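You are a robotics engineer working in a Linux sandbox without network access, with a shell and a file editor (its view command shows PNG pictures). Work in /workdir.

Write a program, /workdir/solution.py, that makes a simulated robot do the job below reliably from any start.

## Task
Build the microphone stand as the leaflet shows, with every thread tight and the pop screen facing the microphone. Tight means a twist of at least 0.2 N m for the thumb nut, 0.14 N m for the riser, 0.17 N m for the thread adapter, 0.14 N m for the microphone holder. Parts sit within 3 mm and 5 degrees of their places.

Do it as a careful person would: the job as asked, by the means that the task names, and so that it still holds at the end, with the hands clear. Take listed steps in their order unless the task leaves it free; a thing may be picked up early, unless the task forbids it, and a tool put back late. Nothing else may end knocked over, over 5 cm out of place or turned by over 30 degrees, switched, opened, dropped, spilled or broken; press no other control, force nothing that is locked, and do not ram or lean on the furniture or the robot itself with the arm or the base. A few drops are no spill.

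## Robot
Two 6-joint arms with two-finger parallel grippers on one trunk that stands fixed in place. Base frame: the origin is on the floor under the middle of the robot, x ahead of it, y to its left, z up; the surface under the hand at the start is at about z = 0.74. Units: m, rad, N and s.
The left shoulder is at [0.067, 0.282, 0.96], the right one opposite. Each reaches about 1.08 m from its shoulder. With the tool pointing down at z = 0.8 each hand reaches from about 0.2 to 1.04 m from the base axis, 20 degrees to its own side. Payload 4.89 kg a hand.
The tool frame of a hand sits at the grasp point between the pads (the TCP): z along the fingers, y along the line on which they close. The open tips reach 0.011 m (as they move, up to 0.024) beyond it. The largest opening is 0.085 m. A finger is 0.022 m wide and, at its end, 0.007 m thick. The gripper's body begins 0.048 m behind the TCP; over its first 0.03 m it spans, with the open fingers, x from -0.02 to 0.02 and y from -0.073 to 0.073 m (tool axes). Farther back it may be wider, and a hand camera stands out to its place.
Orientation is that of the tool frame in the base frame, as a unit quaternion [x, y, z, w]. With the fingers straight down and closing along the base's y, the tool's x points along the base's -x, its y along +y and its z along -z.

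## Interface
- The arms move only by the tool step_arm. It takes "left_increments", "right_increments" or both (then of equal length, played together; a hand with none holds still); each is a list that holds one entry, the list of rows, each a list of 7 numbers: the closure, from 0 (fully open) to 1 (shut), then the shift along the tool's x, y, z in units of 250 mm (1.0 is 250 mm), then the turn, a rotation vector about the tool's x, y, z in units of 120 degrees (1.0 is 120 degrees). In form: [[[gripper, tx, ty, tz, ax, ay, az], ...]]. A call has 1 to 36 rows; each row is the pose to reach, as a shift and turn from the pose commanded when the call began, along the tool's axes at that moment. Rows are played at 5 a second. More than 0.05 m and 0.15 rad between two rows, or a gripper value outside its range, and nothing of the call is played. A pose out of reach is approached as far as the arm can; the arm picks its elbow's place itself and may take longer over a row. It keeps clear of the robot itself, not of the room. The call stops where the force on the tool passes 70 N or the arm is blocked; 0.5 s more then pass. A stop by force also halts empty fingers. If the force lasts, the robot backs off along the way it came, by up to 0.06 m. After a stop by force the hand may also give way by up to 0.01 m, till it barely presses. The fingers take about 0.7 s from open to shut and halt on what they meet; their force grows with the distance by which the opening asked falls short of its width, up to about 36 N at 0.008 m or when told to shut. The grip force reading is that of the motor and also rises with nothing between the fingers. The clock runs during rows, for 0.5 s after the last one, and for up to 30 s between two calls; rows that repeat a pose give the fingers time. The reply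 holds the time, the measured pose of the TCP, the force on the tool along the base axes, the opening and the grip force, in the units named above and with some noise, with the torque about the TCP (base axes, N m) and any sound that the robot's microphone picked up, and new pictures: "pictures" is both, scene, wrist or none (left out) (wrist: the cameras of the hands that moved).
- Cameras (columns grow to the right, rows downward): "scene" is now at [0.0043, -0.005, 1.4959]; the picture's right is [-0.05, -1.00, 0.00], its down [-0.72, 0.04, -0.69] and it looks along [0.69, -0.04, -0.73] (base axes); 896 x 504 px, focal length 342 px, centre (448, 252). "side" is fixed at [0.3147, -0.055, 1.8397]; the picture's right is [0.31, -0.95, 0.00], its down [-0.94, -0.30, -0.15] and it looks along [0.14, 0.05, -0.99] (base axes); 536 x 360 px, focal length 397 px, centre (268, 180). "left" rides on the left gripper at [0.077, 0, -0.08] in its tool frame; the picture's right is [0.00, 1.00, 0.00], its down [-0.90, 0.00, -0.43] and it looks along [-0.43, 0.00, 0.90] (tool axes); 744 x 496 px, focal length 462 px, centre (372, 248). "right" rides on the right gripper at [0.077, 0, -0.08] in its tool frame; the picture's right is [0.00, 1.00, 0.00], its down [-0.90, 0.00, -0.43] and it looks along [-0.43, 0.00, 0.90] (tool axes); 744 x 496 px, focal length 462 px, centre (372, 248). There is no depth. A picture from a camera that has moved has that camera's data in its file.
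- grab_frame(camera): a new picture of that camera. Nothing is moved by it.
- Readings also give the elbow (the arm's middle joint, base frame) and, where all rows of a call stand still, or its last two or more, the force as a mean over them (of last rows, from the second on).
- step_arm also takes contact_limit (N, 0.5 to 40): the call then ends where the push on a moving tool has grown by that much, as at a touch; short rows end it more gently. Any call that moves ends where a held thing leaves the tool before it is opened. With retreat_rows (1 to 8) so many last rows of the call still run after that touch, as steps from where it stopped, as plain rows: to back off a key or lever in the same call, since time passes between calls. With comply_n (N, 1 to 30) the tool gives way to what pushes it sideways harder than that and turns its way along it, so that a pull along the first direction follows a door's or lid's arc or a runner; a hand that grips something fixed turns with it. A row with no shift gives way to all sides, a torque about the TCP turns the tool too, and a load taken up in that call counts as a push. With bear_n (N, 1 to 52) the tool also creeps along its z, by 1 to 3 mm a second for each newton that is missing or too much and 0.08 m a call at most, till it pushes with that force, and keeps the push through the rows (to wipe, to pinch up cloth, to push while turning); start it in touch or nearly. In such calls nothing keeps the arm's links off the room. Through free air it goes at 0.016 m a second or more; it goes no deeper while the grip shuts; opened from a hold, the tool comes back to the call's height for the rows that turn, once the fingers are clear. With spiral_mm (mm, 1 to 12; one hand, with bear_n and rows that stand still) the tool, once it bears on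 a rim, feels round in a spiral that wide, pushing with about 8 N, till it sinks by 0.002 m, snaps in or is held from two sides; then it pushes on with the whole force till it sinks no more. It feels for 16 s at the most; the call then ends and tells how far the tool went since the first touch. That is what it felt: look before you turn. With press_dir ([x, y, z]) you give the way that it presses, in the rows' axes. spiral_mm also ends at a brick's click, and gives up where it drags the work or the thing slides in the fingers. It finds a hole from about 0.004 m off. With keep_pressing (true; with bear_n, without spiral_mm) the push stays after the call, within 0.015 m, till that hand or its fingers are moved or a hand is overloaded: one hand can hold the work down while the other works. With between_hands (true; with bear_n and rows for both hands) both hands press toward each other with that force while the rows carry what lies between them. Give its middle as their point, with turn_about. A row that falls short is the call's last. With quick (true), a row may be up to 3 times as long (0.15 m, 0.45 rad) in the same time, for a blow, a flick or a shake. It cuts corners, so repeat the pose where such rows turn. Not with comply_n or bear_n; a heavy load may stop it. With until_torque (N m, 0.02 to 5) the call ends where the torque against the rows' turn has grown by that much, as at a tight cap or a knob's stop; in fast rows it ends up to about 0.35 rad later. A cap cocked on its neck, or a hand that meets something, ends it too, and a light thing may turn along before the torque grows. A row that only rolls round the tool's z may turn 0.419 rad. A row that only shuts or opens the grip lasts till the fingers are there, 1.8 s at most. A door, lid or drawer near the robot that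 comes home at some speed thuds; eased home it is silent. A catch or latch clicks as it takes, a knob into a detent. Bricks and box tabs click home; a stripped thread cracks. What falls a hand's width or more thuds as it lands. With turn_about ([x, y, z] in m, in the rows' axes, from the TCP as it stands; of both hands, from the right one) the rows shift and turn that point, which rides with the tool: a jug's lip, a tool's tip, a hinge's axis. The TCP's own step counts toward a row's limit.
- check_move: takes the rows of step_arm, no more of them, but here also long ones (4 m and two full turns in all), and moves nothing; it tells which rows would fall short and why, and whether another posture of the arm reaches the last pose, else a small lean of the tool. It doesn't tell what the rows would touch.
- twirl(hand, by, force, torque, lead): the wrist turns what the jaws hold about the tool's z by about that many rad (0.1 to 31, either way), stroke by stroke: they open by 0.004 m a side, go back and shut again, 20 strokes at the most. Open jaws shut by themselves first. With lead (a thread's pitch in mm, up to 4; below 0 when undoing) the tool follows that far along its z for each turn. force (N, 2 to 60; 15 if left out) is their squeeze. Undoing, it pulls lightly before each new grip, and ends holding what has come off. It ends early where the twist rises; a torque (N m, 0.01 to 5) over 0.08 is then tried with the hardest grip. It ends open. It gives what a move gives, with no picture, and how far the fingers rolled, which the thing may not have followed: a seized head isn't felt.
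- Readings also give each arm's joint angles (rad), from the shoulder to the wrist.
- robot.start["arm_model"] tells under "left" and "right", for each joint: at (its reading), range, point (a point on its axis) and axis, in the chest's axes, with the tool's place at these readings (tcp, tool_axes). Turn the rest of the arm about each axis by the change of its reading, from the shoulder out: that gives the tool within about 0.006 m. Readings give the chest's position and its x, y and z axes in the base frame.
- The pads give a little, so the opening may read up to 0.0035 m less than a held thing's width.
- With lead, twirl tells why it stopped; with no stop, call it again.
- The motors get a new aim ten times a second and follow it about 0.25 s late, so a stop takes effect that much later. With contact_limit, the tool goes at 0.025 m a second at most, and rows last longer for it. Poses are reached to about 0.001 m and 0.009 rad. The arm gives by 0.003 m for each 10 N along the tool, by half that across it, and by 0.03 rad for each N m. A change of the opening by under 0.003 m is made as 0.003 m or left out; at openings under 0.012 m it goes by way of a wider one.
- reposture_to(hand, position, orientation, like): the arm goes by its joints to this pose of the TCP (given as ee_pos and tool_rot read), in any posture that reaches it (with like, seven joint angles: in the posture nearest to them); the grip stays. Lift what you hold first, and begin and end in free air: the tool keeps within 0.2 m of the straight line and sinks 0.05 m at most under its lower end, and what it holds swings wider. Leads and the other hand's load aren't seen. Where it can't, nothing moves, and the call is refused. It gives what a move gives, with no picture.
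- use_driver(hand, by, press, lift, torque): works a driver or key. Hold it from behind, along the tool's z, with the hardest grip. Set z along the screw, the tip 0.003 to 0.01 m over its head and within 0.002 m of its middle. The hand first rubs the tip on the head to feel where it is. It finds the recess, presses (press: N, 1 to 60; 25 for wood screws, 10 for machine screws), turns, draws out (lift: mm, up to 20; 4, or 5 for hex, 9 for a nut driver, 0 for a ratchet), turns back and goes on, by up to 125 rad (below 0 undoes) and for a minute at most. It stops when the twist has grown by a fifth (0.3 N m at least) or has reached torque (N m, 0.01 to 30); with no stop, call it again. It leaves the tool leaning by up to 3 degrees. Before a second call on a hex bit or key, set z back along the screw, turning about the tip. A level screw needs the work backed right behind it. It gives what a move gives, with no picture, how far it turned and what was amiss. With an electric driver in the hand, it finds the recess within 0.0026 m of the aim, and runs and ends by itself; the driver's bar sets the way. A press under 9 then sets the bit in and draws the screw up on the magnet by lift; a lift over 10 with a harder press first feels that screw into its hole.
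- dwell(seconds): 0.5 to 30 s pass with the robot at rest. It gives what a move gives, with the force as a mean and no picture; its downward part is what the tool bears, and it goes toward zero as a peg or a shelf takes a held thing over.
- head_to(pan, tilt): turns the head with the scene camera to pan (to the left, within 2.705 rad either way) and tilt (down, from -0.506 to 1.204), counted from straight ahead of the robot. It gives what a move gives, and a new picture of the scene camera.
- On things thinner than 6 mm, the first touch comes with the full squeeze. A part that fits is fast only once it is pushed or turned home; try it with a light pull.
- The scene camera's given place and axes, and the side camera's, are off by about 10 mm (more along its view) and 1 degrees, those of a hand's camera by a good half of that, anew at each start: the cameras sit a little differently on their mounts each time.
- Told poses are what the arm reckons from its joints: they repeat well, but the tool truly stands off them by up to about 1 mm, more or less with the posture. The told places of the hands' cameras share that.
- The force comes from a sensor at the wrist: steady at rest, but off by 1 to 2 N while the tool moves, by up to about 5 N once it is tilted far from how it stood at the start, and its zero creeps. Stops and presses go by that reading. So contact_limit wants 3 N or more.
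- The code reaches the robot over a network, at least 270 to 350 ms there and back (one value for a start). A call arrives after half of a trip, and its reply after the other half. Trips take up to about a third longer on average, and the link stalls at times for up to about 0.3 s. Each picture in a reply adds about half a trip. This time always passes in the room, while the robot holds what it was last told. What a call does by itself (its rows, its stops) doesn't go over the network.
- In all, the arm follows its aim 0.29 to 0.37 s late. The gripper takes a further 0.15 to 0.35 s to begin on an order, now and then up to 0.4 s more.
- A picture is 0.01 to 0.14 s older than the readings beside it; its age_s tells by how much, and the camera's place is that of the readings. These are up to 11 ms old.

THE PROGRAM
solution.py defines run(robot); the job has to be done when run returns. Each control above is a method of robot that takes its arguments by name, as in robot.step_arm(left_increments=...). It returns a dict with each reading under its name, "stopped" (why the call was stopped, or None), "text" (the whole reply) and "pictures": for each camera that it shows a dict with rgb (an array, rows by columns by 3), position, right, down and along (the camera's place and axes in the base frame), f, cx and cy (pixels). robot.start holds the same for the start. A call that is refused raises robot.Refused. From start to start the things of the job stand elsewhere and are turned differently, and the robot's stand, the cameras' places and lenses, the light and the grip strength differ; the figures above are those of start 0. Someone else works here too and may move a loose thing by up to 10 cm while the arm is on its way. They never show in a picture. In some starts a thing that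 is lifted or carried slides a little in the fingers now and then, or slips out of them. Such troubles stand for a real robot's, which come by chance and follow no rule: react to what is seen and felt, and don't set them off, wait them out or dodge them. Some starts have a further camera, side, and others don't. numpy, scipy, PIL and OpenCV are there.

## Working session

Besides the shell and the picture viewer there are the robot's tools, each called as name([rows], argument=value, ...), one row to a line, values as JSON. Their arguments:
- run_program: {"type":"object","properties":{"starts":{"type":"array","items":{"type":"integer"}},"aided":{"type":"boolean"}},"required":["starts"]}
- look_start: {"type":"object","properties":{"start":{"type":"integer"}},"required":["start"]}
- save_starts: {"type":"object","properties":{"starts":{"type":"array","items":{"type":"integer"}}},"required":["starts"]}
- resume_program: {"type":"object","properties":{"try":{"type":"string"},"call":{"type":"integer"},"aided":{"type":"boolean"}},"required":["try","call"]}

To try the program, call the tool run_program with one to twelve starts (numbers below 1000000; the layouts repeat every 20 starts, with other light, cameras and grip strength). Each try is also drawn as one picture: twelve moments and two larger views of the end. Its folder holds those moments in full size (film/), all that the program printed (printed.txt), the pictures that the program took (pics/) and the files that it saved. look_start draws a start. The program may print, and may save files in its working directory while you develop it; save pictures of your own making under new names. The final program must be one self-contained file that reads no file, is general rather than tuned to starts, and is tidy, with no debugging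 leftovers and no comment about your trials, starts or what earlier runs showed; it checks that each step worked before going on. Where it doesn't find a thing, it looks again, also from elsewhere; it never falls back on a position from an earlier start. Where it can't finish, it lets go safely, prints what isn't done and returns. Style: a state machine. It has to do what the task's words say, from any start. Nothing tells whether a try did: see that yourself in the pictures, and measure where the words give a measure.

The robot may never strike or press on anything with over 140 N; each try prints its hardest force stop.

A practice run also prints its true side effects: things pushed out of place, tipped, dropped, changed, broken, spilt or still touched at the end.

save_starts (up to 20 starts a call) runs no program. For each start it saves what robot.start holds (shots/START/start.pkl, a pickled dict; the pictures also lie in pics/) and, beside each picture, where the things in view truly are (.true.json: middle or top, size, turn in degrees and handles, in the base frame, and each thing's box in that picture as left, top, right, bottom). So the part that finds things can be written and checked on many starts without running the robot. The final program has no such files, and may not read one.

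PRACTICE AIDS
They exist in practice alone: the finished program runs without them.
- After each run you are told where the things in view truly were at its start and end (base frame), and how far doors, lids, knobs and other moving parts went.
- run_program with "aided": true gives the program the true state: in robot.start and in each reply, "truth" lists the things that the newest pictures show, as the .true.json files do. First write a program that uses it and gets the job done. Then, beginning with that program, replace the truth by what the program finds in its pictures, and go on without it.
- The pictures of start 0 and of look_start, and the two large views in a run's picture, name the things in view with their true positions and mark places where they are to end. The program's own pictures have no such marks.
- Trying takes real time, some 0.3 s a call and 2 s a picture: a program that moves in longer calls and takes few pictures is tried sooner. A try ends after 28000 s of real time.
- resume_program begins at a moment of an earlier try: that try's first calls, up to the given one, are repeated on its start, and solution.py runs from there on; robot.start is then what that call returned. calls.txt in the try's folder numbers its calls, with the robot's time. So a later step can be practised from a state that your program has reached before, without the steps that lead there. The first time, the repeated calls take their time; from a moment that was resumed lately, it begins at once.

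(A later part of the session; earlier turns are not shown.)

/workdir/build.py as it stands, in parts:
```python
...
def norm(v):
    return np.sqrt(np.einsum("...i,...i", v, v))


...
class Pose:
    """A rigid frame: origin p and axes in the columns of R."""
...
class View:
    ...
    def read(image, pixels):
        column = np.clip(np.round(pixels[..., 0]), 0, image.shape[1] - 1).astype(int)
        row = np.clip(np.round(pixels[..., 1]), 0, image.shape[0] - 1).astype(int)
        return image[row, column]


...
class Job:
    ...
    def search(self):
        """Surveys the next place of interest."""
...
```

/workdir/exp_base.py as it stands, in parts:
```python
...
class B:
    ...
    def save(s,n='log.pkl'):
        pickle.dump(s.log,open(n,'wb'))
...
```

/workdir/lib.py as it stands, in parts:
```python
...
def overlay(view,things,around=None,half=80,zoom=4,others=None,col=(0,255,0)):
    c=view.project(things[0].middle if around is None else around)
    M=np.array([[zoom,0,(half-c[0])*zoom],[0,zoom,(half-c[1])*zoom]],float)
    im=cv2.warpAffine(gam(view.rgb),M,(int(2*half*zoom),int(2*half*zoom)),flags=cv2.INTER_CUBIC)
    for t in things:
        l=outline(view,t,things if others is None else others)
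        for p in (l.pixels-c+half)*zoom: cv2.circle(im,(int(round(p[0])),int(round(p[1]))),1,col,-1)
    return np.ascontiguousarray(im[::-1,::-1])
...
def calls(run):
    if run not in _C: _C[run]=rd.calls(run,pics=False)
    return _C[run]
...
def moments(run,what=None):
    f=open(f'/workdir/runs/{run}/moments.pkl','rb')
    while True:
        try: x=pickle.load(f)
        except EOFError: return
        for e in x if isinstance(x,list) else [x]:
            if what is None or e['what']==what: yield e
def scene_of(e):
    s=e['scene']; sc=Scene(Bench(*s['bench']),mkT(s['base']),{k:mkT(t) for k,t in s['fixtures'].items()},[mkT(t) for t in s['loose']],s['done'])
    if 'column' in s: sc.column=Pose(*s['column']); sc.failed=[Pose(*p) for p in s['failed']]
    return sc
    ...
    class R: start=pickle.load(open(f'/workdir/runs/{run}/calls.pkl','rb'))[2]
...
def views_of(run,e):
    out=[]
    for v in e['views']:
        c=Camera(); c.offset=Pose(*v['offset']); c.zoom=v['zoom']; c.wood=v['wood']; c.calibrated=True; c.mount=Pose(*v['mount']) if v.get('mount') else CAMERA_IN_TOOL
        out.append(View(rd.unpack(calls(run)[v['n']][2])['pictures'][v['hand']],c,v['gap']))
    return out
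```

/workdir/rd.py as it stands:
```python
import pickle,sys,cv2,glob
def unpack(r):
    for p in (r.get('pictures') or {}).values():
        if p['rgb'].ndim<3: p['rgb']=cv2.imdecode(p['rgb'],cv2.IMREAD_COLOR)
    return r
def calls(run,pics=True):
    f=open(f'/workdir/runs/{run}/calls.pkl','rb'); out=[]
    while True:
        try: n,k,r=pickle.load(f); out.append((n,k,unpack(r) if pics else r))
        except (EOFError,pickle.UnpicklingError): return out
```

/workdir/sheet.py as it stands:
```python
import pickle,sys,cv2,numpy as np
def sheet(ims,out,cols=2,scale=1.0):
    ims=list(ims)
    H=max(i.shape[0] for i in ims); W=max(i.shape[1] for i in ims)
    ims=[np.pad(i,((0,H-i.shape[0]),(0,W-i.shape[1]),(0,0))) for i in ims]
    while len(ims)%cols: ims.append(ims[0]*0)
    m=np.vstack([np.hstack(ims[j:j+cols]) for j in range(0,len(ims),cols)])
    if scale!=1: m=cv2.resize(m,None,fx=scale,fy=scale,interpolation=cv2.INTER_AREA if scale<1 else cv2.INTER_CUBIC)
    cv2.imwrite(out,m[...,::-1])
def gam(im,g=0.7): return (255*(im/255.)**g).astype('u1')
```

View /workdir/v.png

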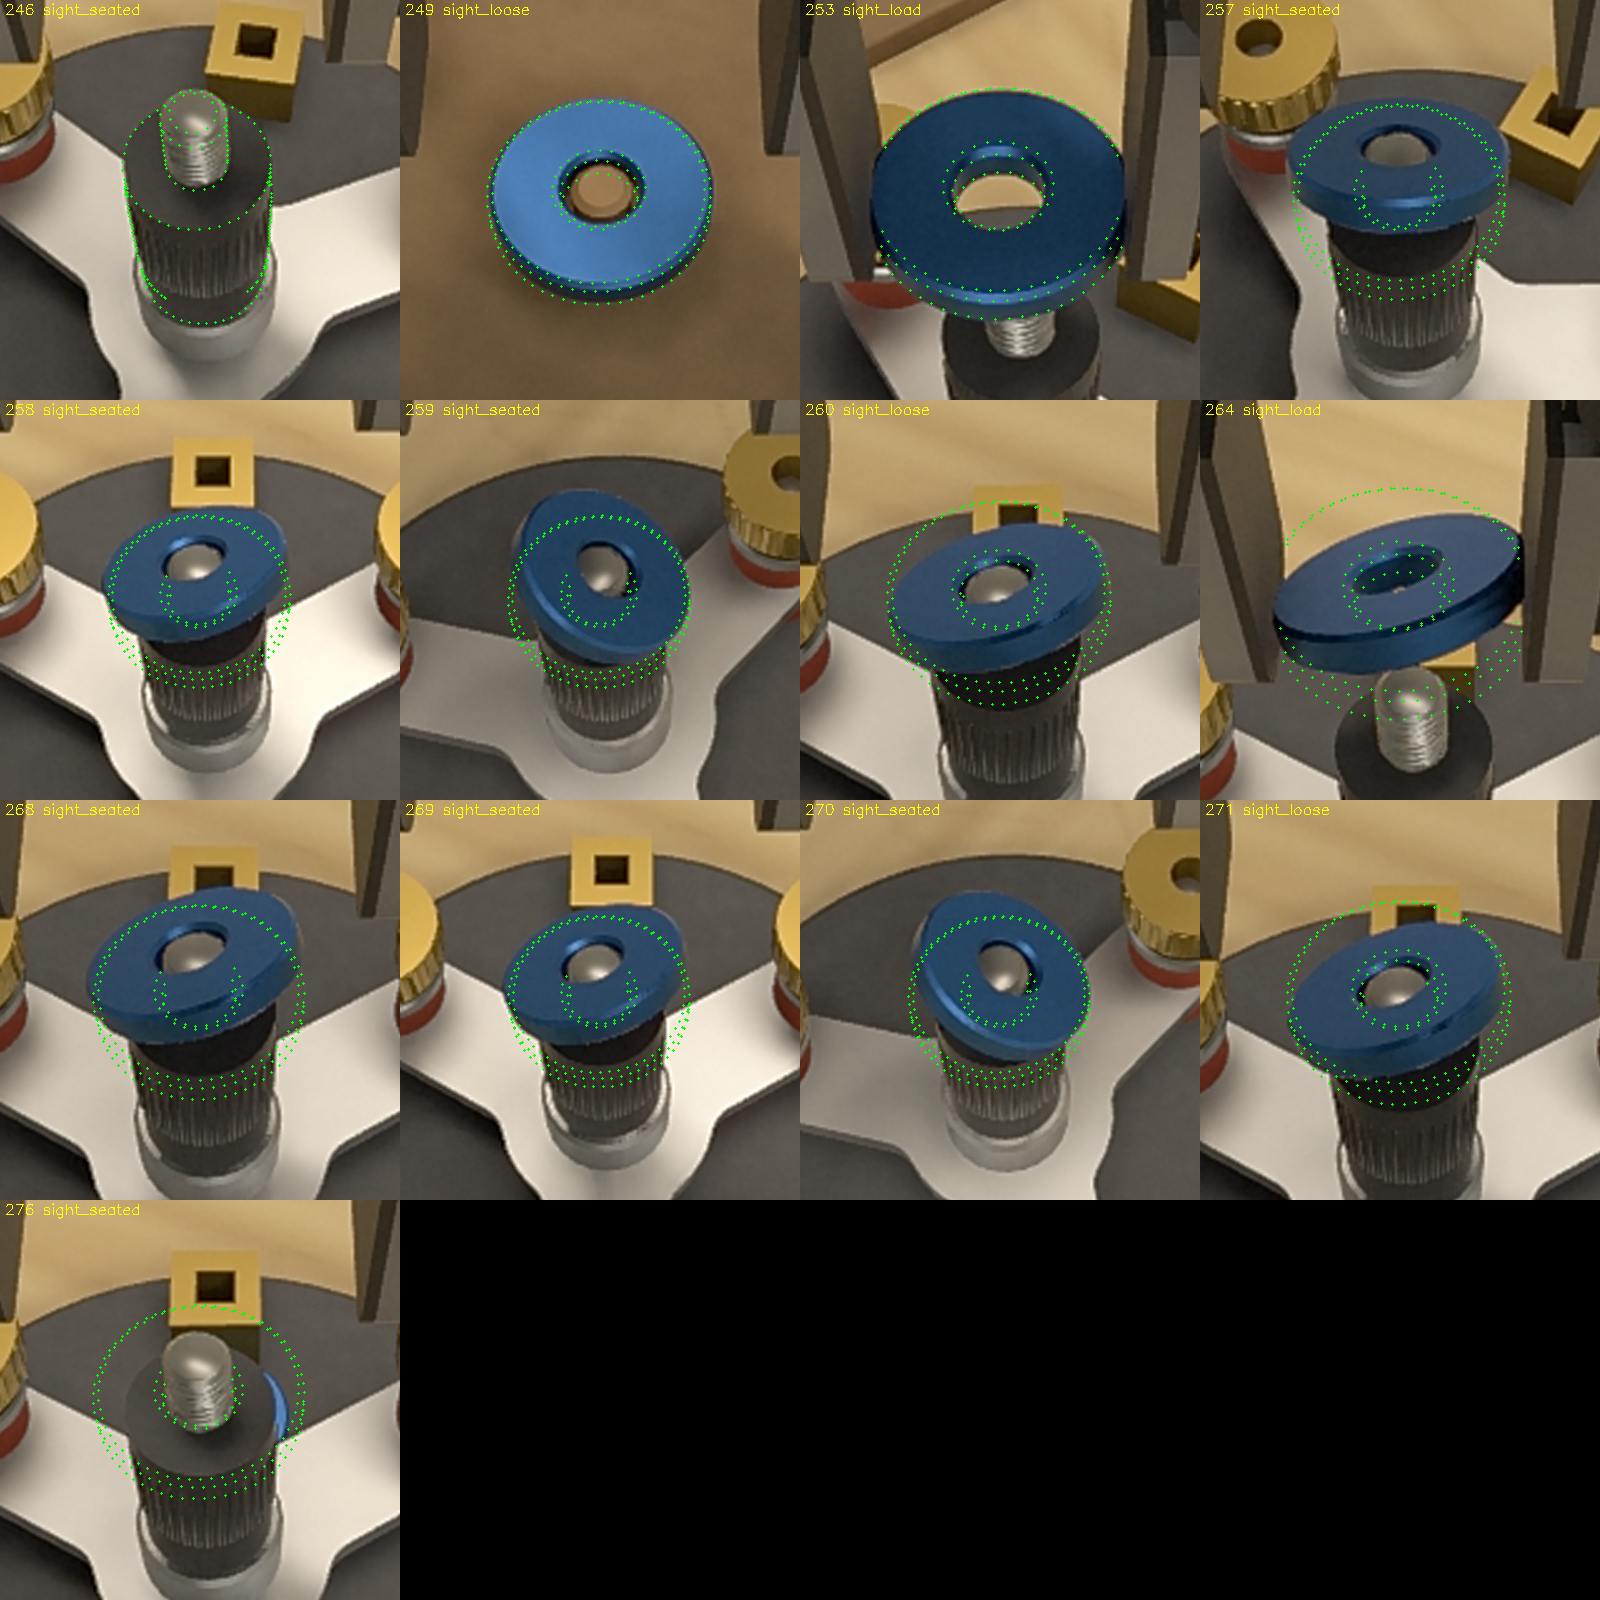

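```bash
cd /workdir && cat > t31.py <<'E'
import glob,re
from collections import defaultdict
tot=defaultdict(int)
for f in sorted(glob.glob('runs/01[4-9]_*/log.txt')+glob.glob('runs/0[2-9]*/log.txt')):
    L=open(f).read().split('\n')
    for i,l in enumerate(L):
        m=re.match(r'#(\d+) t\d+ MOUNT \w (\d+):(.*?)( try \d+)? *$',l)
        if not m: continue
        k=m.group(3).strip(); j=i+1; blk=[]
        while j<len(L) and not L[j].startswith('#'): blk.append(L[j]); j+=1
        if any('DROP' in b for b in blk): continue
        tot[k]+=1
        if k in('nut','riser','adapter','holder','pop screen'): 
            if any('TROUBLE' in b for b in blk): print(f.split('/')[1],m.group(1),k,[b for b in blk if 'TROUBLE' in b][0][-50:])
            continue
        fs=[b for b in blk if b.strip().startswith('feel True')]
        for b in fs:
            v=[float(x) for x in re.search(r'\[(.*?)\]',b).group(1).split()]
            if v[2]>2: print(f.split('/')[1],m.group(1),k,b.strip(),'|',[x.strip()[:60] for x in blk if 'load' in x][-1:], 'TROUBLE'*any('TROUBLE' in b for b in blk))
print(dict(tot))
E
python3 t31.py
```

```text
016_start21 38 bush feel True [ 0.2 -1.1 32.6] [ 0.3 -0.6  0.4] gap 22 | ['load [-0.  0.  0.] tilt [ 0. -0.  0.] m 0.72  at [ 0.4  0.  '] 
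016_start21 52 bush feel True [ 1.   0.9 35.1] [ 0.5  0.3 -0.4] gap 23 | ['load [-0.   0.2  0. ] tilt [-0.  0.  0.] m 0.37  at [-0.4  0'] 
016_start21 209 nut TROUBLE in mount: the nut didn't go onto its place
016_start22 80 bush feel True [ 0.4 -0.2  8.3] [-0.2  0.1 -0.3] gap 22 | ['load [-0.1 -0.2  0.1] tilt [-0. -0.  0.] m 0.66  at [-0.7 -0'] 
016_start24 267 pop screen n mount: something is in the way of the pop screen
016_start24 273 pop screen n mount: something is in the way of the pop screen
016_start24 277 pop screen n mount: something is in the way of the pop screen
016_start26 71 bush feel True [ 0.2 -0.3  9.9] [ 0.6 -0.3 -0.3] gap 22 | ['load [-0.6  0.1  0.2] tilt [-0. -0. -0.] m 0.75  at [-0.1  0'] 
016_start28 88 bush feel True [ 0.6 -1.3 19.7] [-0.6  1.  -1.3] gap 22 | ['load [ 0.  -0.1  0.1] tilt [ 0. -0.  0.] m 0.82  at [-0.1 -0'] 
016_start32 76 bush feel True [-0.1 -0.2  5.9] [-0.4  0.   1.7] gap 21 | ['load [-0. -0. -0.] tilt [ 0. -0.  0.] m 0.75  at [-2.5  0.1 '] 
016_start33 38 bush feel True [ 0.3  0.  28.9] [0.3 0.  0.3] gap 22 | ['load [-0.2  0.   0.2] tilt [ 0. -0.  0.] m 0.75  at [-0.2  0'] 
017_start23 317 pop screen  in mount: the pop screen didn't go onto its place
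017_start31 148 nut E in mount: the nut has slipped out of the fingers
017_start38 116 bush feel True [ 0.1 -0.  11.2] [0.1 1.3 0.6] gap 21 | ['load [0.1 0.  0.2] tilt [-0. -0.  0.] m 0.69  at [-0.2  0.  '] 
017_start38 262 collar feel True [0.6 0.4 8.6] [ 1.2 -0.4 -0.8] gap 30 | ['load [-0.1 -0.   0.1] tilt [-0.  0.  0.] m 0.9  at [-0.5 -0.'] 
017_start38 342 pop screen  in mount: the pop screen didn't go onto its place
017_start44 88 bush feel True [ 0.3 -0.2 12.7] [-0.2  0.3 -0.1] gap 21 | ['load [-0.1  0.1  0.1] tilt [ 0.  0. -0.] m 0.86  at [ 0.3  0'] 
017_start46 88 bush feel True [-0.2 -0.2 11.4] [ 0.1  0.2 -0.6] gap 22 | ['load [-0.2 -0.   0.1] tilt [ 0. -0.  0.] m 0.7  at [-0.4 -0.'] 
017_start49 89 bush feel True [-0.4 -0.3 19.7] [ 0.5  1.  -0.8] gap 22 | ['load [-0.3  0.4  0.1] tilt [-0.  0.  0.] m 0.7  at [-0.4  0.'] 
018_start41 38 bush feel True [ 0.5  0.3 28.7] [ 0.3 -0.4  0.5] gap 22 | ['load [0.2 0.1 0.1] tilt [ 0.  0. -0.] m 0.68  at [-0.4  0.1 '] 
018_start41 277 collar feel True [0.2 0.5 9.6] [-1.   0.6  1.7] gap 30 | ['load [-0.1 -0.  -0.1] tilt [ 0. -0.  0.] m 0.87  at [-0.5 -0'] TROUBLE
018_start43 90 bush feel True [-0.3 -0.2 14.3] [ 0.4 -0.4 -1.3] gap 22 | ['load [-0.3 -0.1  0.1] tilt [-0. -0. -0.] m 0.69  at [-0.2 -0'] 
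018_start47 47 bush feel True [ 0.7 -0.1 29. ] [ 0.9  0.  -0.1] gap 21 | ['load [-0.1 -0.1  0.1] tilt [ 0.  0. -0.] m 0.75  at [-0.2 -0'] 
018_start47 116 washer feel True [ 1.2 -0.1  5.4] [0.1 0.2 1.2] gap 23 | ['load [-0.3  0.   0.1] tilt [-0.  0.  0.] m 0.77  at [ 0.1  0'] 
018_start47 262 adapter BLE in mount: the adapter didn't go onto its place
018_start48 383 pop screen  in mount: the pop screen didn't go onto its place
018_start48 394 pop screen ROUBLE in mount: the base wasn't where it was seen
018_start48 401 pop screen ROUBLE in mount: the base wasn't where it was seen
018_start52 252 collar feel True [1.  1.  5.4] [ 2.3  1.8 -1.1] gap 29 | ['load [ 0.2 -0.   0.1] tilt [-0.  0.  0.] m 0.9  at [ 0.6 -0.'] 
018_start52 263 collar feel True [-0.2  0.1  6.1] [ 0.3 -0.2  0.7] gap 29 | ['load [0. 0. 0.] tilt [0. 0. 0.] m 0.0 SAME at [ 0.4  0.  22.'] 
018_start53 29 bush feel True [ 0.5 -0.2 38.8] [-0.2  0.9 -1. ] gap 22 | ['load [-0.1  0.  -0.2] tilt [-0. -0. -0.] m 0.85  at [-0.5  0'] TROUBLE
018_start53 52 bush feel True [-0.6  0.1 16.8] [-0.9  0.   0.6] gap 21 | ['load [-0.2  0.2 -0. ] tilt [ 0. -0.  0.] m 0.72  at [-0.2  0'] 
018_start53 377 windscreen feel True [-0.4 -0.1  5.2] [ 0.5 -0.2  0.8] gap 49 | ['load [ 0.2  0.  -2.4] tilt [-0.  0.  0.] m 0.63  at [ 0.1  0'] TROUBLE
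018_start53 381 windscreen feel True [0.2 0.2 5.4] [ 0.6 -0.1  1.3] gap 49 | ['load [ 0.1  0.1 -0.1] tilt [ 0.  0. -0.] m 0.7  at [ 0.2  0.'] TROUBLE
018_start53 385 windscreen feel True [0.4 0.2 5.5] [ 0.3 -0.1  0.1] gap 49 | ['load [ 0.   0.  -0.1] tilt [ 0.  0. -0.] m 0.71  at [ 0.3  0'] TROUBLE
018_start53 404 windscreen feel True [ 0.4 -0.1  5.5] [ 0.6 -0.2  0.7] gap 48 | ['load [ 0.1  0.1 -0.1] tilt [ 0.  0. -0.] m 0.69  at [-0.3  0'] TROUBLE
018_start53 409 windscreen feel True [-0.2  0.6  5.5] [ 0.2 -0.3  1. ] gap 48 | ['load [ 0.  -0.  -0.1] tilt [ 0.  0. -0.] m 0.71  at [-0.3  0'] TROUBLE
018_start53 413 windscreen feel True [ 0.6 -0.2  5.9] [ 0.4 -0.2  0.5] gap 48 | ['load [ 0. -0. -0.] tilt [-0.  0.  0.] m 0.69  at [-0.3 -0.  '] TROUBLE
018_start53 433 windscreen feel True [ 0.3 -0.5 36.9] [-1.  -0.2  1. ] gap 49 | ['load [-0.6  0.2  0. ] tilt [-0. -0. -0.] m 0.49  at [-0.5  0'] TROUBLE
018_start53 438 windscreen feel True [ 0.2  0.1 37.3] [-0.9  0.6  1.9] gap 49 | ['load [ 0.   0.1 -0.4] tilt [-0. -0. -0.] m 0.49  at [-0.5  0'] TROUBLE
018_start53 443 windscreen feel True [ 0.1 -0.8 37.4] [-0.6  0.5  1.3] gap 49 | ['load [-0. -0. -0.] tilt [ 0. -0.  0.] m 0.49  at [-0.5  0.2 '] TROUBLE
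018_start55 70 bush feel True [ 0.2 -0.4 10.5] [-0.2 -0.3 -0.2] gap 22 | ['load [-0.1 -0.2  0.2] tilt [ 0. -0.  0.] m 0.53  at [ 0.1 -0'] 
{'pop screen': 84, 'bush': 220, 'plate': 35, 'washer': 103, 'nut': 102, 'riser': 29, 'collar': 31, 'adapter': 28, 'holder': 26, 'microphone': 26, 'windscreen': 34}
```

```bash
cd /workdir && cat > t32.py <<'E'
from lib import *
run='018_start52'
C=calls(run)
prev=None; aim={}; out=defaultdict(list) if False else {}
rows_=[]
for n,(name,k,r) in enumerate(C):
    if n==0:
        for h in('left','right'): aim[h]=Pose(r[h+'_ee_pos'],Rotation.from_quat(r[h+'_tool_rot']).as_matrix())
        prev=r; continue
    if 'refused' in r: continue
    for h in('left','right'):
        P=Pose(np.array(r[h+'_ee_pos']),Rotation.from_quat(r[h+'_tool_rot']).as_matrix())
        d=(np.array(r[h+'_ee_pos'])-prev[h+'_ee_pos'])*1e3
        if name=='step_arm' and h+'_increments' in k:
            rows=np.array(k[h+'_increments'][0]); s=rows[-1]
            Pp=Pose(np.array(prev[h+'_ee_pos']),Rotation.from_quat(prev[h+'_tool_rot']).as_matrix())
            exp=Pp.R@s[1:4]*250
            kind='still' if abs(rows[:,1:]).max()<1e-9 else ('small' if norm(exp)<40 else 'big')
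            if not r['stopped']: rows_.append((kind+('L' if 'contact_limit' in k else ''),len(rows),d-exp))
        elif name=='step_arm': rows_.append(('other',0,d))
    prev=r
for kind in sorted({r[0] for r in rows_}):
    a=np.array([r[2] for r in rows_ if r[0]==kind]); print(kind,len(a),'mean',a.mean(0),'std',a.std(0),'max',abs(a).max(0))
print(np.array([r[2] for r in rows_ if r[0]=='still'])[:30])
E
OMP_NUM_THREADS=1 python3 t32.py
```

```text
big 101 mean [-0.04 -0.06 -0.05] std [0.7  0.41 0.63] max [2.22 1.37 2.26]
bigL 6 mean [ 0.05 -0.43 -0.12] std [0.28 0.5  0.35] max [0.46 0.87 0.6 ]
other 312 mean [ 0. -0. -0.] std [0.05 0.05 0.02] max [0.5 0.3 0.1]
small 54 mean [ 0.02  0.01 -0.04] std [0.34 0.38 0.82] max [1.46 0.92 2.  ]
smallL 75 mean [-0.02  0.02 -0.04] std [0.4  0.36 0.38] max [1.64 1.61 0.8 ]
still 67 mean [0.   0.03 0.05] std [0.08 0.22 0.2 ] max [0.3 1.1 1.4]
[[ 0.  -0.1  0.1]
 [-0.1 -0.1  0.1]
 [ 0.   0.   0. ]
 [-0.1  0.   0.2]
 [-0.1  0.   0. ]
 [ 0.1  0.   0. ]
 [ 0.   0.   0.1]
 [-0.1  0.9  0. ]
 [ 0.   0.   0. ]
 [ 0.1  0.   0.3]
 [ 0.1 -0.1  0. ]
 [ 0.1  0.   0.2]
 [ 0.   0.   0. ]
 [ 0.  -0.1  0.1]
 [ 0.   0.   0. ]
 [ 0.1 -0.1 -0.5]
 [ 0.   0.1  0. ]
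 [-0.1 -0.1  0. ]
 [ 0.   0.   0. ]
 [ 0.   0.   0.1]
 [-0.1  0.  -0.1]
 [ 0.   0.   0. ]
 [ 0.   0.   0.1]
 [ 0.   0.   0.1]
 [ 0.1 -0.1 -0.1]
 [ 0.   0.   0.1]
 [ 0.   0.1  0. ]
 [ 0.   0.   0. ]
 [ 0.   0.   0. ]
 [ 0.   0.   0. ]]
```

```bash
cd /workdir && cat > t32.py <<'E'
from lib import *
rows_=[]
for run in ['018_start52','018_start41','018_start43','018_start48','017_start38','017_start44']:
  C=rd.calls(run,pics=False); prev=None; pk=None
  for n,(name,k,r) in enumerate(C):
    if n==0: prev=r; continue
    if 'refused' in r: continue
    for h in('left','right'):
        d=(np.array(r[h+'_ee_pos'])-prev[h+'_ee_pos'])*1e3
        if name=='step_arm' and h+'_increments' in k:
            rows=np.array(k[h+'_increments'][0]); s=rows[-1]
            Pp=Pose(np.array(prev[h+'_ee_pos']),Rotation.from_quat(prev[h+'_tool_rot']).as_matrix())
            exp=Pp.R@s[1:4]*250
            free=norm(np.array(r[h+'_force']))<2 and norm(np.array(prev[h+'_force']))<2
            if not r['stopped'] and not prev.get('stopped') and free and norm(s[4:])*120<1: rows_.append((norm(exp),len(rows),*(d-exp),norm(s[4:])*120))
    prev=r
a=np.array(rows_)
for lo,hi in [(0,1e-6),(1e-6,.5),(.5,1),(1,2),(2,4),(4,8),(8,14),(14,20),(20,28),(28,35),(35,60),(60,200)]:
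    m=(a[:,0]>=lo)&(a[:,0]<hi)
    if m.any(): print(lo,hi,m.sum(),np.sqrt((a[m,2:5]**2).mean(0)),np.median(abs(a[m,2:5]),0))
E
OMP_NUM_THREADS=1 python3 t32.py
```

```text
0 1e-06 470 [0.07 0.12 0.14] [0.  0.  0.1]
1e-06 0.5 11 [0.61 0.25 0.36] [0.19 0.26 0.33]
0.5 1 11 [0.52 0.37 0.58] [0.51 0.32 0.55]
1 2 15 [0.25 0.58 0.43] [0.12 0.11 0.32]
2 4 7 [0.29 0.26 0.34] [0.1  0.23 0.2 ]
4 8 40 [0.37 0.4  0.37] [0.31 0.24 0.27]
8 14 62 [0.37 0.35 0.35] [0.23 0.3  0.27]
14 20 34 [0.29 0.25 0.44] [0.22 0.12 0.37]
20 28 118 [0.34 0.32 0.37] [0.26 0.21 0.29]
28 35 258 [0.32 0.29 0.36] [0.19 0.18 0.3 ]
35 60 134 [0.38 0.33 0.37] [0.24 0.21 0.29]
60 200 32 [0.45 0.3  0.33] [0.25 0.23 0.25]
```

```bash
cd /workdir && cat > t32.py <<'E'
from lib import *
pairs=[];tri=[]
for run in ['018_start52','018_start41','018_start43','018_start48','017_start38','017_start44']:
  C=rd.calls(run,pics=False); prev=None; hist=[]
  for n,(name,k,r) in enumerate(C):
    if n==0: prev=r; continue
    if 'refused' in r: continue
    ok=False
    for h in('left','right'):
        d=(np.array(r[h+'_ee_pos'])-prev[h+'_ee_pos'])*1e3
        if name=='step_arm' and h+'_increments' in k:
            rows=np.array(k[h+'_increments'][0]); s=rows[-1]
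            Pp=Pose(np.array(prev[h+'_ee_pos']),Rotation.from_quat(prev[h+'_tool_rot']).as_matrix())
            exp=Pp.R@s[1:4]*250
            free=norm(np.array(r[h+'_force']))<2 and norm(np.array(prev[h+'_force']))<2
            if abs(rows[:,1:]).max()<1e-9 and free: ok=True; continue
            if not r['stopped'] and not prev.get('stopped') and free and norm(exp)<70:
                ok=True; hist.append(d-exp)
                if len(hist)>1: pairs.append((hist[-2],hist[-1]))
                if len(hist)>2: tri.append(sum(hist[-3:]))
    if not ok: hist=[]
    prev=r
a=np.array(pairs); print(len(a),[round(np.corrcoef(a[:,0,i],a[:,1,i])[0,1],2) for i in range(3)],a[:,1].std(0),np.std(tri,0),len(tri))
print(np.histogram(a[:,1,0],np.arange(-1.2,1.3,.2))[0],np.histogram(a[:,1,1],np.arange(-1.2,1.3,.2))[0])
E
OMP_NUM_THREADS=1 python3 t32.py
```

```text
420 [np.float64(-0.39), np.float64(-0.37), np.float64(-0.47)] [0.34 0.3  0.37] [0.41 0.38 0.36] 198
[  3   4  12  39  72  96 103  50  32   6   3   0] [  0   2   6  30  67 103 118  65  19   6   1   1]
```

```bash
cd /workdir && for s in 47 53 54; do echo == $s; awk '/DROP (holder|windscreen|collar)/{p=1} p' runs/018_start$s/log.txt | grep -v "base True" | cut -c1-200 | head -34; done
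```

```text
== 47
   DROP holder 0.73 [ -6.6 -45.  154.2]
   note #290 heard: thud
!! #292 TROUBLE in mount: forced drop of the holder
#292 t1691 RECOVER r 16:holder try 2
#294 t1696 SEARCH r 16:holder try 2
   survey 0.57,-0.09 3 new  | gone hol:S1@0.565,-0.095/90 | missing {'holder': 1}
#299 t1716 SEARCH r 16:holder try 2
   survey 0.51,-0.30 3 new  | gone  | missing {'holder': 1}
#302 t1733 SEARCH r 16:holder try 2
   survey 0.57,-0.05 3 new  | gone  | missing {'holder': 1}
#306 t1752 SEARCH r 16:holder try 2
   survey 0.52,0.23 3 new  | gone  | missing {'holder': 1}
#312 t1774 SEARCH l 16:holder try 2
   survey 0.51,-0.30 3 new  | gone  | missing {'holder': 1}
#316 t1795 SEARCH r 16:holder try 2
   survey 0.45,-0.17 3 new  | gone  | missing {'holder': 1}
#319 t1811 SEARCH r 16:holder try 2
   survey 0.45,-0.47 3 new  | gone  | missing {'holder': 1}
#323 t1832 SEARCH r 16:holder try 2
   survey 0.45,0.12 3 new  | gone  | missing {'holder': 1}
#327 t1849 SEARCH l 16:holder try 2
   survey 0.94,-0.17 3 new  | gone  | missing {'holder': 1}
#331 t1870 SEARCH r 16:holder try 2
   survey 0.94,-0.47 3 new  | gone  | missing {'holder': 1}
#334 t1915 SEARCH r 16:holder try 2
   survey 0.94,0.12 3 new  | gone  | missing {'holder': 1}
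#338 t1946 SEARCH l 16:holder try 2
   survey 0.45,0.42 3 new  | gone  | missing {'holder': 1}
#341 t1979 SEARCH l 16:holder try 2
   survey 0.94,0.42 3 new  | gone  | missing {'holder': 1}
#345 t1999 FINISH l 16:holder try 2
END t2004 16
== 53
   DROP windscreen 0.7 [-52.2 -99.  229.8]
   note #362 heard: thud
!! #364 TROUBLE in mount: forced drop of the windscreen
#364 t2060 RECOVER r 18:windscreen try 2
#366 t2066 SEARCH r 18:windscreen try 2
   survey 0.66,-0.08 3 new win:S0@0.689,-0.165/85 | gone win:S0@0.659,-0.083/90 | missing {}
#371 t2084 PICK r 18:windscreen try 3
   plan win:S0@0.689,-0.165/85 cost 0.3 lean 0 roll 0.5 open 59 tip 12.0 
   loose True [ 0.1 -0.6  0. ] 0.0 m 0.59 of 0.85 tone 0.95
   grip 45.0 48.8 19.3 [-0.2 -0.7 -0.1] [ 0.9 -0.3  0.3]
   feel False [ 0.2 -0.5  0.1] [ 0.3 -0.2 -0.4] gap 49
#377 t2106 MOUNT r 18:windscreen try 3
   load [ 0.2  0.  -2.4] tilt [-0.  0.  0.] m 0.63  at [ 0.1  0.  30.7] 
   feel True [-0.4 -0.1  5.2] [ 0.5 -0.2  0.8] gap 49
!! #379 TROUBLE in mount: something is in the way of the windscreen
#379 t2113 RECOVER r 18:windscreen try 4
   feel False [0.  0.2 0.1] [ 0.2 -0.7 -0.5] gap 49
   grip 45.0 48.8 19.0 [0.  0.2 0.1] [ 0.1 -0.6 -0.6]
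#381 t2118 MOUNT r 18:windscreen try 4
   load [ 0.1  0.1 -0.1] tilt [ 0.  0. -0.] m 0.7  at [ 0.2  0.1 30.6] 
   feel True [0.2 0.2 5.4] [ 0.6 -0.1  1.3] gap 49
!! #383 TROUBLE in mount: something is in the way of the windscreen
#383 t2123 RECOVER r 18:windscreen try 5
   feel False [ 0.2  0.2 -0.1] [0.1 0.3 0.1] gap 49
   grip 45.0 48.8 19.1 [0.2 0.2 0. ] [0.  0.4 0. ]
#385 t2128 MOUNT r 18:windscreen try 5
   load [ 0.   0.  -0.1] tilt [ 0.  0. -0.] m 0.71  at [ 0.3  0.1 30.5] 
   feel True [0.4 0.2 5.5] [ 0.3 -0.1  0.1] gap 49
!! #387 TROUBLE in mount: something is in the way of the windscreen
#387 t2132 RECOVER r 18:windscreen try 6
   feel False [-0.2 -0.2 -0.1] [ 0.7 -0.3 -1. ] gap 49
   grip 45.0 48.8 19.4 [-0.1 -0.2 -0.1] [ 0.4 -0.1 -1.2]
#389 t2137 SET_DOWN r 18:windscreen try 6
   load [ 0.1 -0.1 -0.2] tilt [-0.  0.  0.] m 0.72  at [ 0.4  0.  30.3] 
== 54
   DROP collar 0.52 [ -54.3 -129.4  126.4]
   note #273 heard: thud
!! #275 TROUBLE in mount: forced drop of the collar
#275 t1550 RECOVER r 14:collar try 2
#277 t1556 SEARCH r 14:collar try 2
   survey 0.47,-0.16 3 new col:26@0.468,-0.162/91 | gone col:S0@0.467,-0.165/90 | missing {}
#282 t1574 PICK r 14:collar try 3
   plan hol:S0@0.530,-0.198/82 cost 0.0 lean 0 roll 0.4 open 41 tip 15.0 -> 0.37,-0.08 tilt 0
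   loose True [-0.  0. -0.] 0.0 m 0.72 of 0.82 tone 0.95
   grip 24.0 32.0 36.8 [-0.7 -0.6 -0.5] [ 0.6 -0.1 -0.3]
   feel False [-0.2 -0.  -0. ] [ 0.3  0.  -1. ] gap 32
#288 t1611 SET_DOWN r 14:collar try 3
   load [-0.2 -0.1  0.1] tilt [-0. -0. -0.] m 0.63  at [-0.6 -0.1 38.1] 
   feel False [ 0.2  0.2 -0.1] [ 0.2 -0.1 -0.9] gap 32
   feel True [0.  0.2 3.2] [ 0.  -0.3  0.3] gap 32
#293 t1626 SEARCH r 14:collar try 3
   survey 0.37,-0.08 3 new  | gone  | missing {}
!! #298 TROUBLE in choose: there is no clear way to grip a collar
#298 t1646 RECOVER r 14:collar try 4
#299 t1657 SEARCH r 14:collar try 4
   survey 0.47,-0.16 3 new  | gone  | missing {}
!! #302 TROUBLE in choose: there is no clear way to grip a collar
#302 t1673 RECOVER r 14:collar try 5
#303 t1684 SEARCH r 14:collar try 5
   survey 0.47,-0.16 3 new  | gone  | missing {}
!! #307 TROUBLE in choose: there is no clear way to grip a collar
#307 t1703 RECOVER r 14:collar try 6
#308 t1713 SEARCH r 14:collar try 6
   survey 0.47,-0.16 3 new  | gone  | missing {}
!! #311 TROUBLE in choose: there is no clear way to grip a collar
#311 t1729 RECOVER r 14:collar try 7
#312 t1740 SEARCH r 14:collar try 7
   survey 0.47,-0.16 3 new  | gone  | missing {}
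!! #316 TROUBLE in choose: there is no clear way to grip a collar
```

```bash
cd /workdir && cat > t33.py <<'E'
from lib import *
from PIL import Image
ims=[]
for run,n,what,half in [('018_start47',295,'take_in',240),('018_start53',367,'take_in',120),('018_start54',278,'take_in',90),('018_start39',0,'take_in',240)]:
    es=[e for e in moments(run,what) if e['n']>=n]
    e=es[0] if n else es[-1]
    sc=scene_of(e)
    for v in views_of(run,e):
        c=e['centre'].copy(); c[2]=.76
        im=overlay(v,[sc.base],around=c,half=half,zoom=250/half)
        cv2.putText(im,f"{run} {e['n']}",(4,14),0,.5,(255,255,0),1); ims.append(im)
Image.fromarray(np.concatenate([np.concatenate(ims[i:i+3],1) for i in range(0,len(ims),3)])).save('v.png')
E
OMP_NUM_THREADS=1 python3 t33.py
```

```text
(no output)
```

View /workdir/v.png

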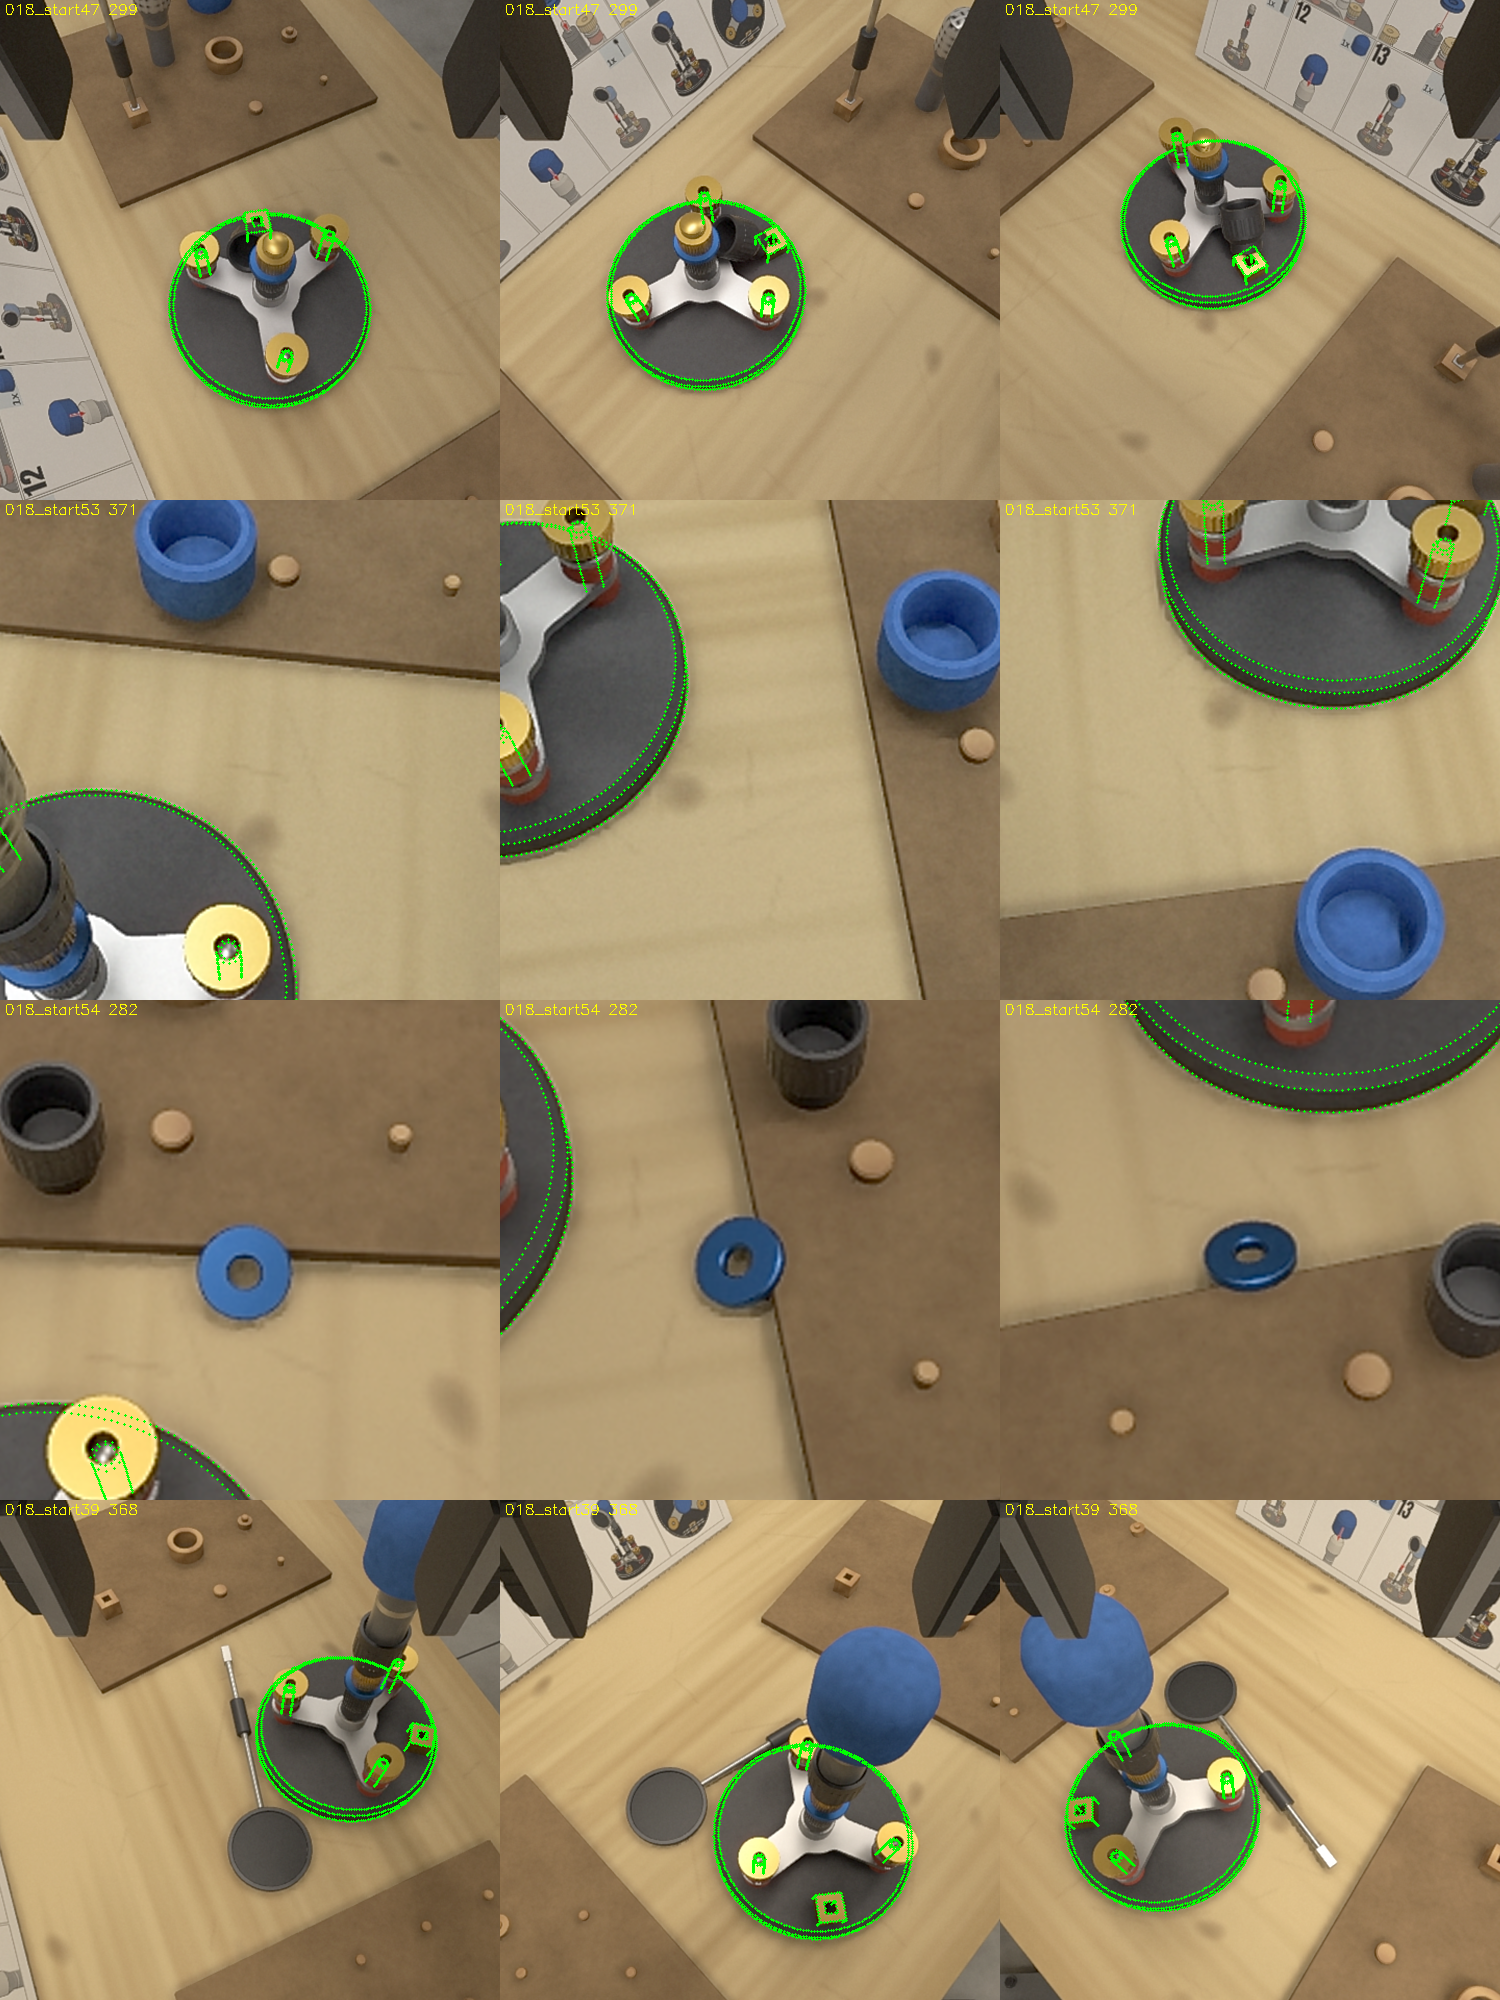

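```bash
cd /workdir && cat t28.py; grep -h "slipped" runs/01[5-8]_*/log.txt | grep TROUBLE | sed 's/.*TROUBLE in //' | sort | uniq -c; ls -d runs/01[5-8]_* | wc -l; for f in runs/01[6-8]_*/log.txt; do grep -A7 "TROUBLE.*slipped" $f | grep "slipped\|survey" | head -8 | cut -c1-150 | sed "s|^|${f:5:11} |"; done | sed 's/has slipped out of the fingers//; s/| missing {}//'
```

```text
from lib import *
import lib,re
for run in sys.argv[1:]:
    L=open(f'runs/{run}/log.txt').read().split('\n')
    ns=[(int(re.match(r'!! #(\d+)',l)[1]),l) for l in L if 'slipped' in l]
    if not ns: continue
    cs=calls(run)
    for n,l in ns:
        r=cs[n][2]; h='left' if 'left_increments' in cs[n][1] else 'right'
        k=n
        while cs[k][2][h+'_finger_gap']<.09 and k>n-12 and not (len(cs[k][1].get(h+'_increments',[[]])[0])==3 and cs[k][2][h+'_grip_force']>3): k-=1
        print(run,l[3:],'| from grip',n-k,'calls',(np.array(r[h+'_ee_pos'])-cs[k][2][h+'_ee_pos'])*1e3,round(r['t']-cs[k][2]['t'],1),'s',(r['stopped'] or '')[:40])
    lib._C.clear()
      6 mount: the bush has slipped out of the fingers
      1 mount: the nut has slipped out of the fingers
      1 mount: the washer has slipped out of the fingers
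      2 pick: the bush has slipped out of the fingers
      1 pick: the collar has slipped out of the fingers
      2 pick: the nut has slipped out of the fingers
      1 pick: the pop screen has slipped out of the fingers
      1 pick: the washer has slipped out of the fingers
      1 set_down: the bush has slipped out of the fingers
      1 set_down: the nut has slipped out of the fingers
48
016_start21 !! #86 TROUBLE in mount: the bush 
016_start21    survey 0.57,0.11 3 new bus:S0@0.559,0.132/85 | gone bus:S0@0.575,0.108/90 
016_start29 !! #30 TROUBLE in mount: the bush 
016_start29    survey 0.80,0.05 3 new bus:S0@0.810,0.084/89 | gone bus:S0@0.802,0.055/90 
016_start29 !! #106 TROUBLE in pick: the bush 
016_start29    survey 0.81,0.08 3 new bus:S0@0.808,0.085/89 | gone bus:S0@0.810,0.084/90 
016_start32 !! #39 TROUBLE in mount: the bush 
016_start32 !! #209 TROUBLE in pick: the nut 
016_start32    survey 0.52,0.38 3 new nut:S0@0.522,0.382/79 | gone nut:S0@0.521,0.382/90 
016_start34 !! #170 TROUBLE in set_down: the nut 
016_start34    survey 0.57,0.34 3 new nut:30@0.559,0.288/80 | gone nut:36@0.571,0.337/90 
016_start34 !! #273 TROUBLE in pick: the nut 
016_start34    survey 0.60,0.15 3 new nut:5@0.603,0.156/83 | gone nut:3@0.602,0.154/90 
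017_start20 !! #116 TROUBLE in pick: the bush 
017_start20    survey 0.67,0.23 3 new bus:90@0.666,0.229/85 | gone bus:90@0.666,0.230/90 
017_start31 !! #149 TROUBLE in mount: the nut 
017_start31    survey 0.65,0.32 3 new nut:S0@0.644,0.394/81 | gone nut:S1@0.653,0.323/90 
017_start36 !! #41 TROUBLE in mount: the bush 
017_start38 !! #30 TROUBLE in mount: the bush 
017_start38    survey 0.52,0.26 3 new bus:S0@0.508,0.312/83 | gone bus:S0@0.516,0.260/90 
017_start38 !! #93 TROUBLE in mount: the bush 
017_start38    survey 0.55,0.08 3 new bus:S0@0.543,0.101/84 | gone bus:S0@0.547,0.076/90 
017_start42 !! #93 TROUBLE in set_down: the bush 
017_start42    survey 0.71,0.31 3 new  | gone  
018_start50 !! #121 TROUBLE in mount: the washer 
018_start50    survey 0.58,0.11 3 new was:S0@0.591,0.150/76 | gone was:S0@0.579,0.106/90 
018_start50 !! #374 TROUBLE in pick: the pop screen 
018_start50    survey 0.65,-0.01 3 new pop:92@0.650,-0.012/82 | gone pop:91@0.651,-0.010/90 
018_start52 !! #274 TROUBLE in pick: the collar 
```

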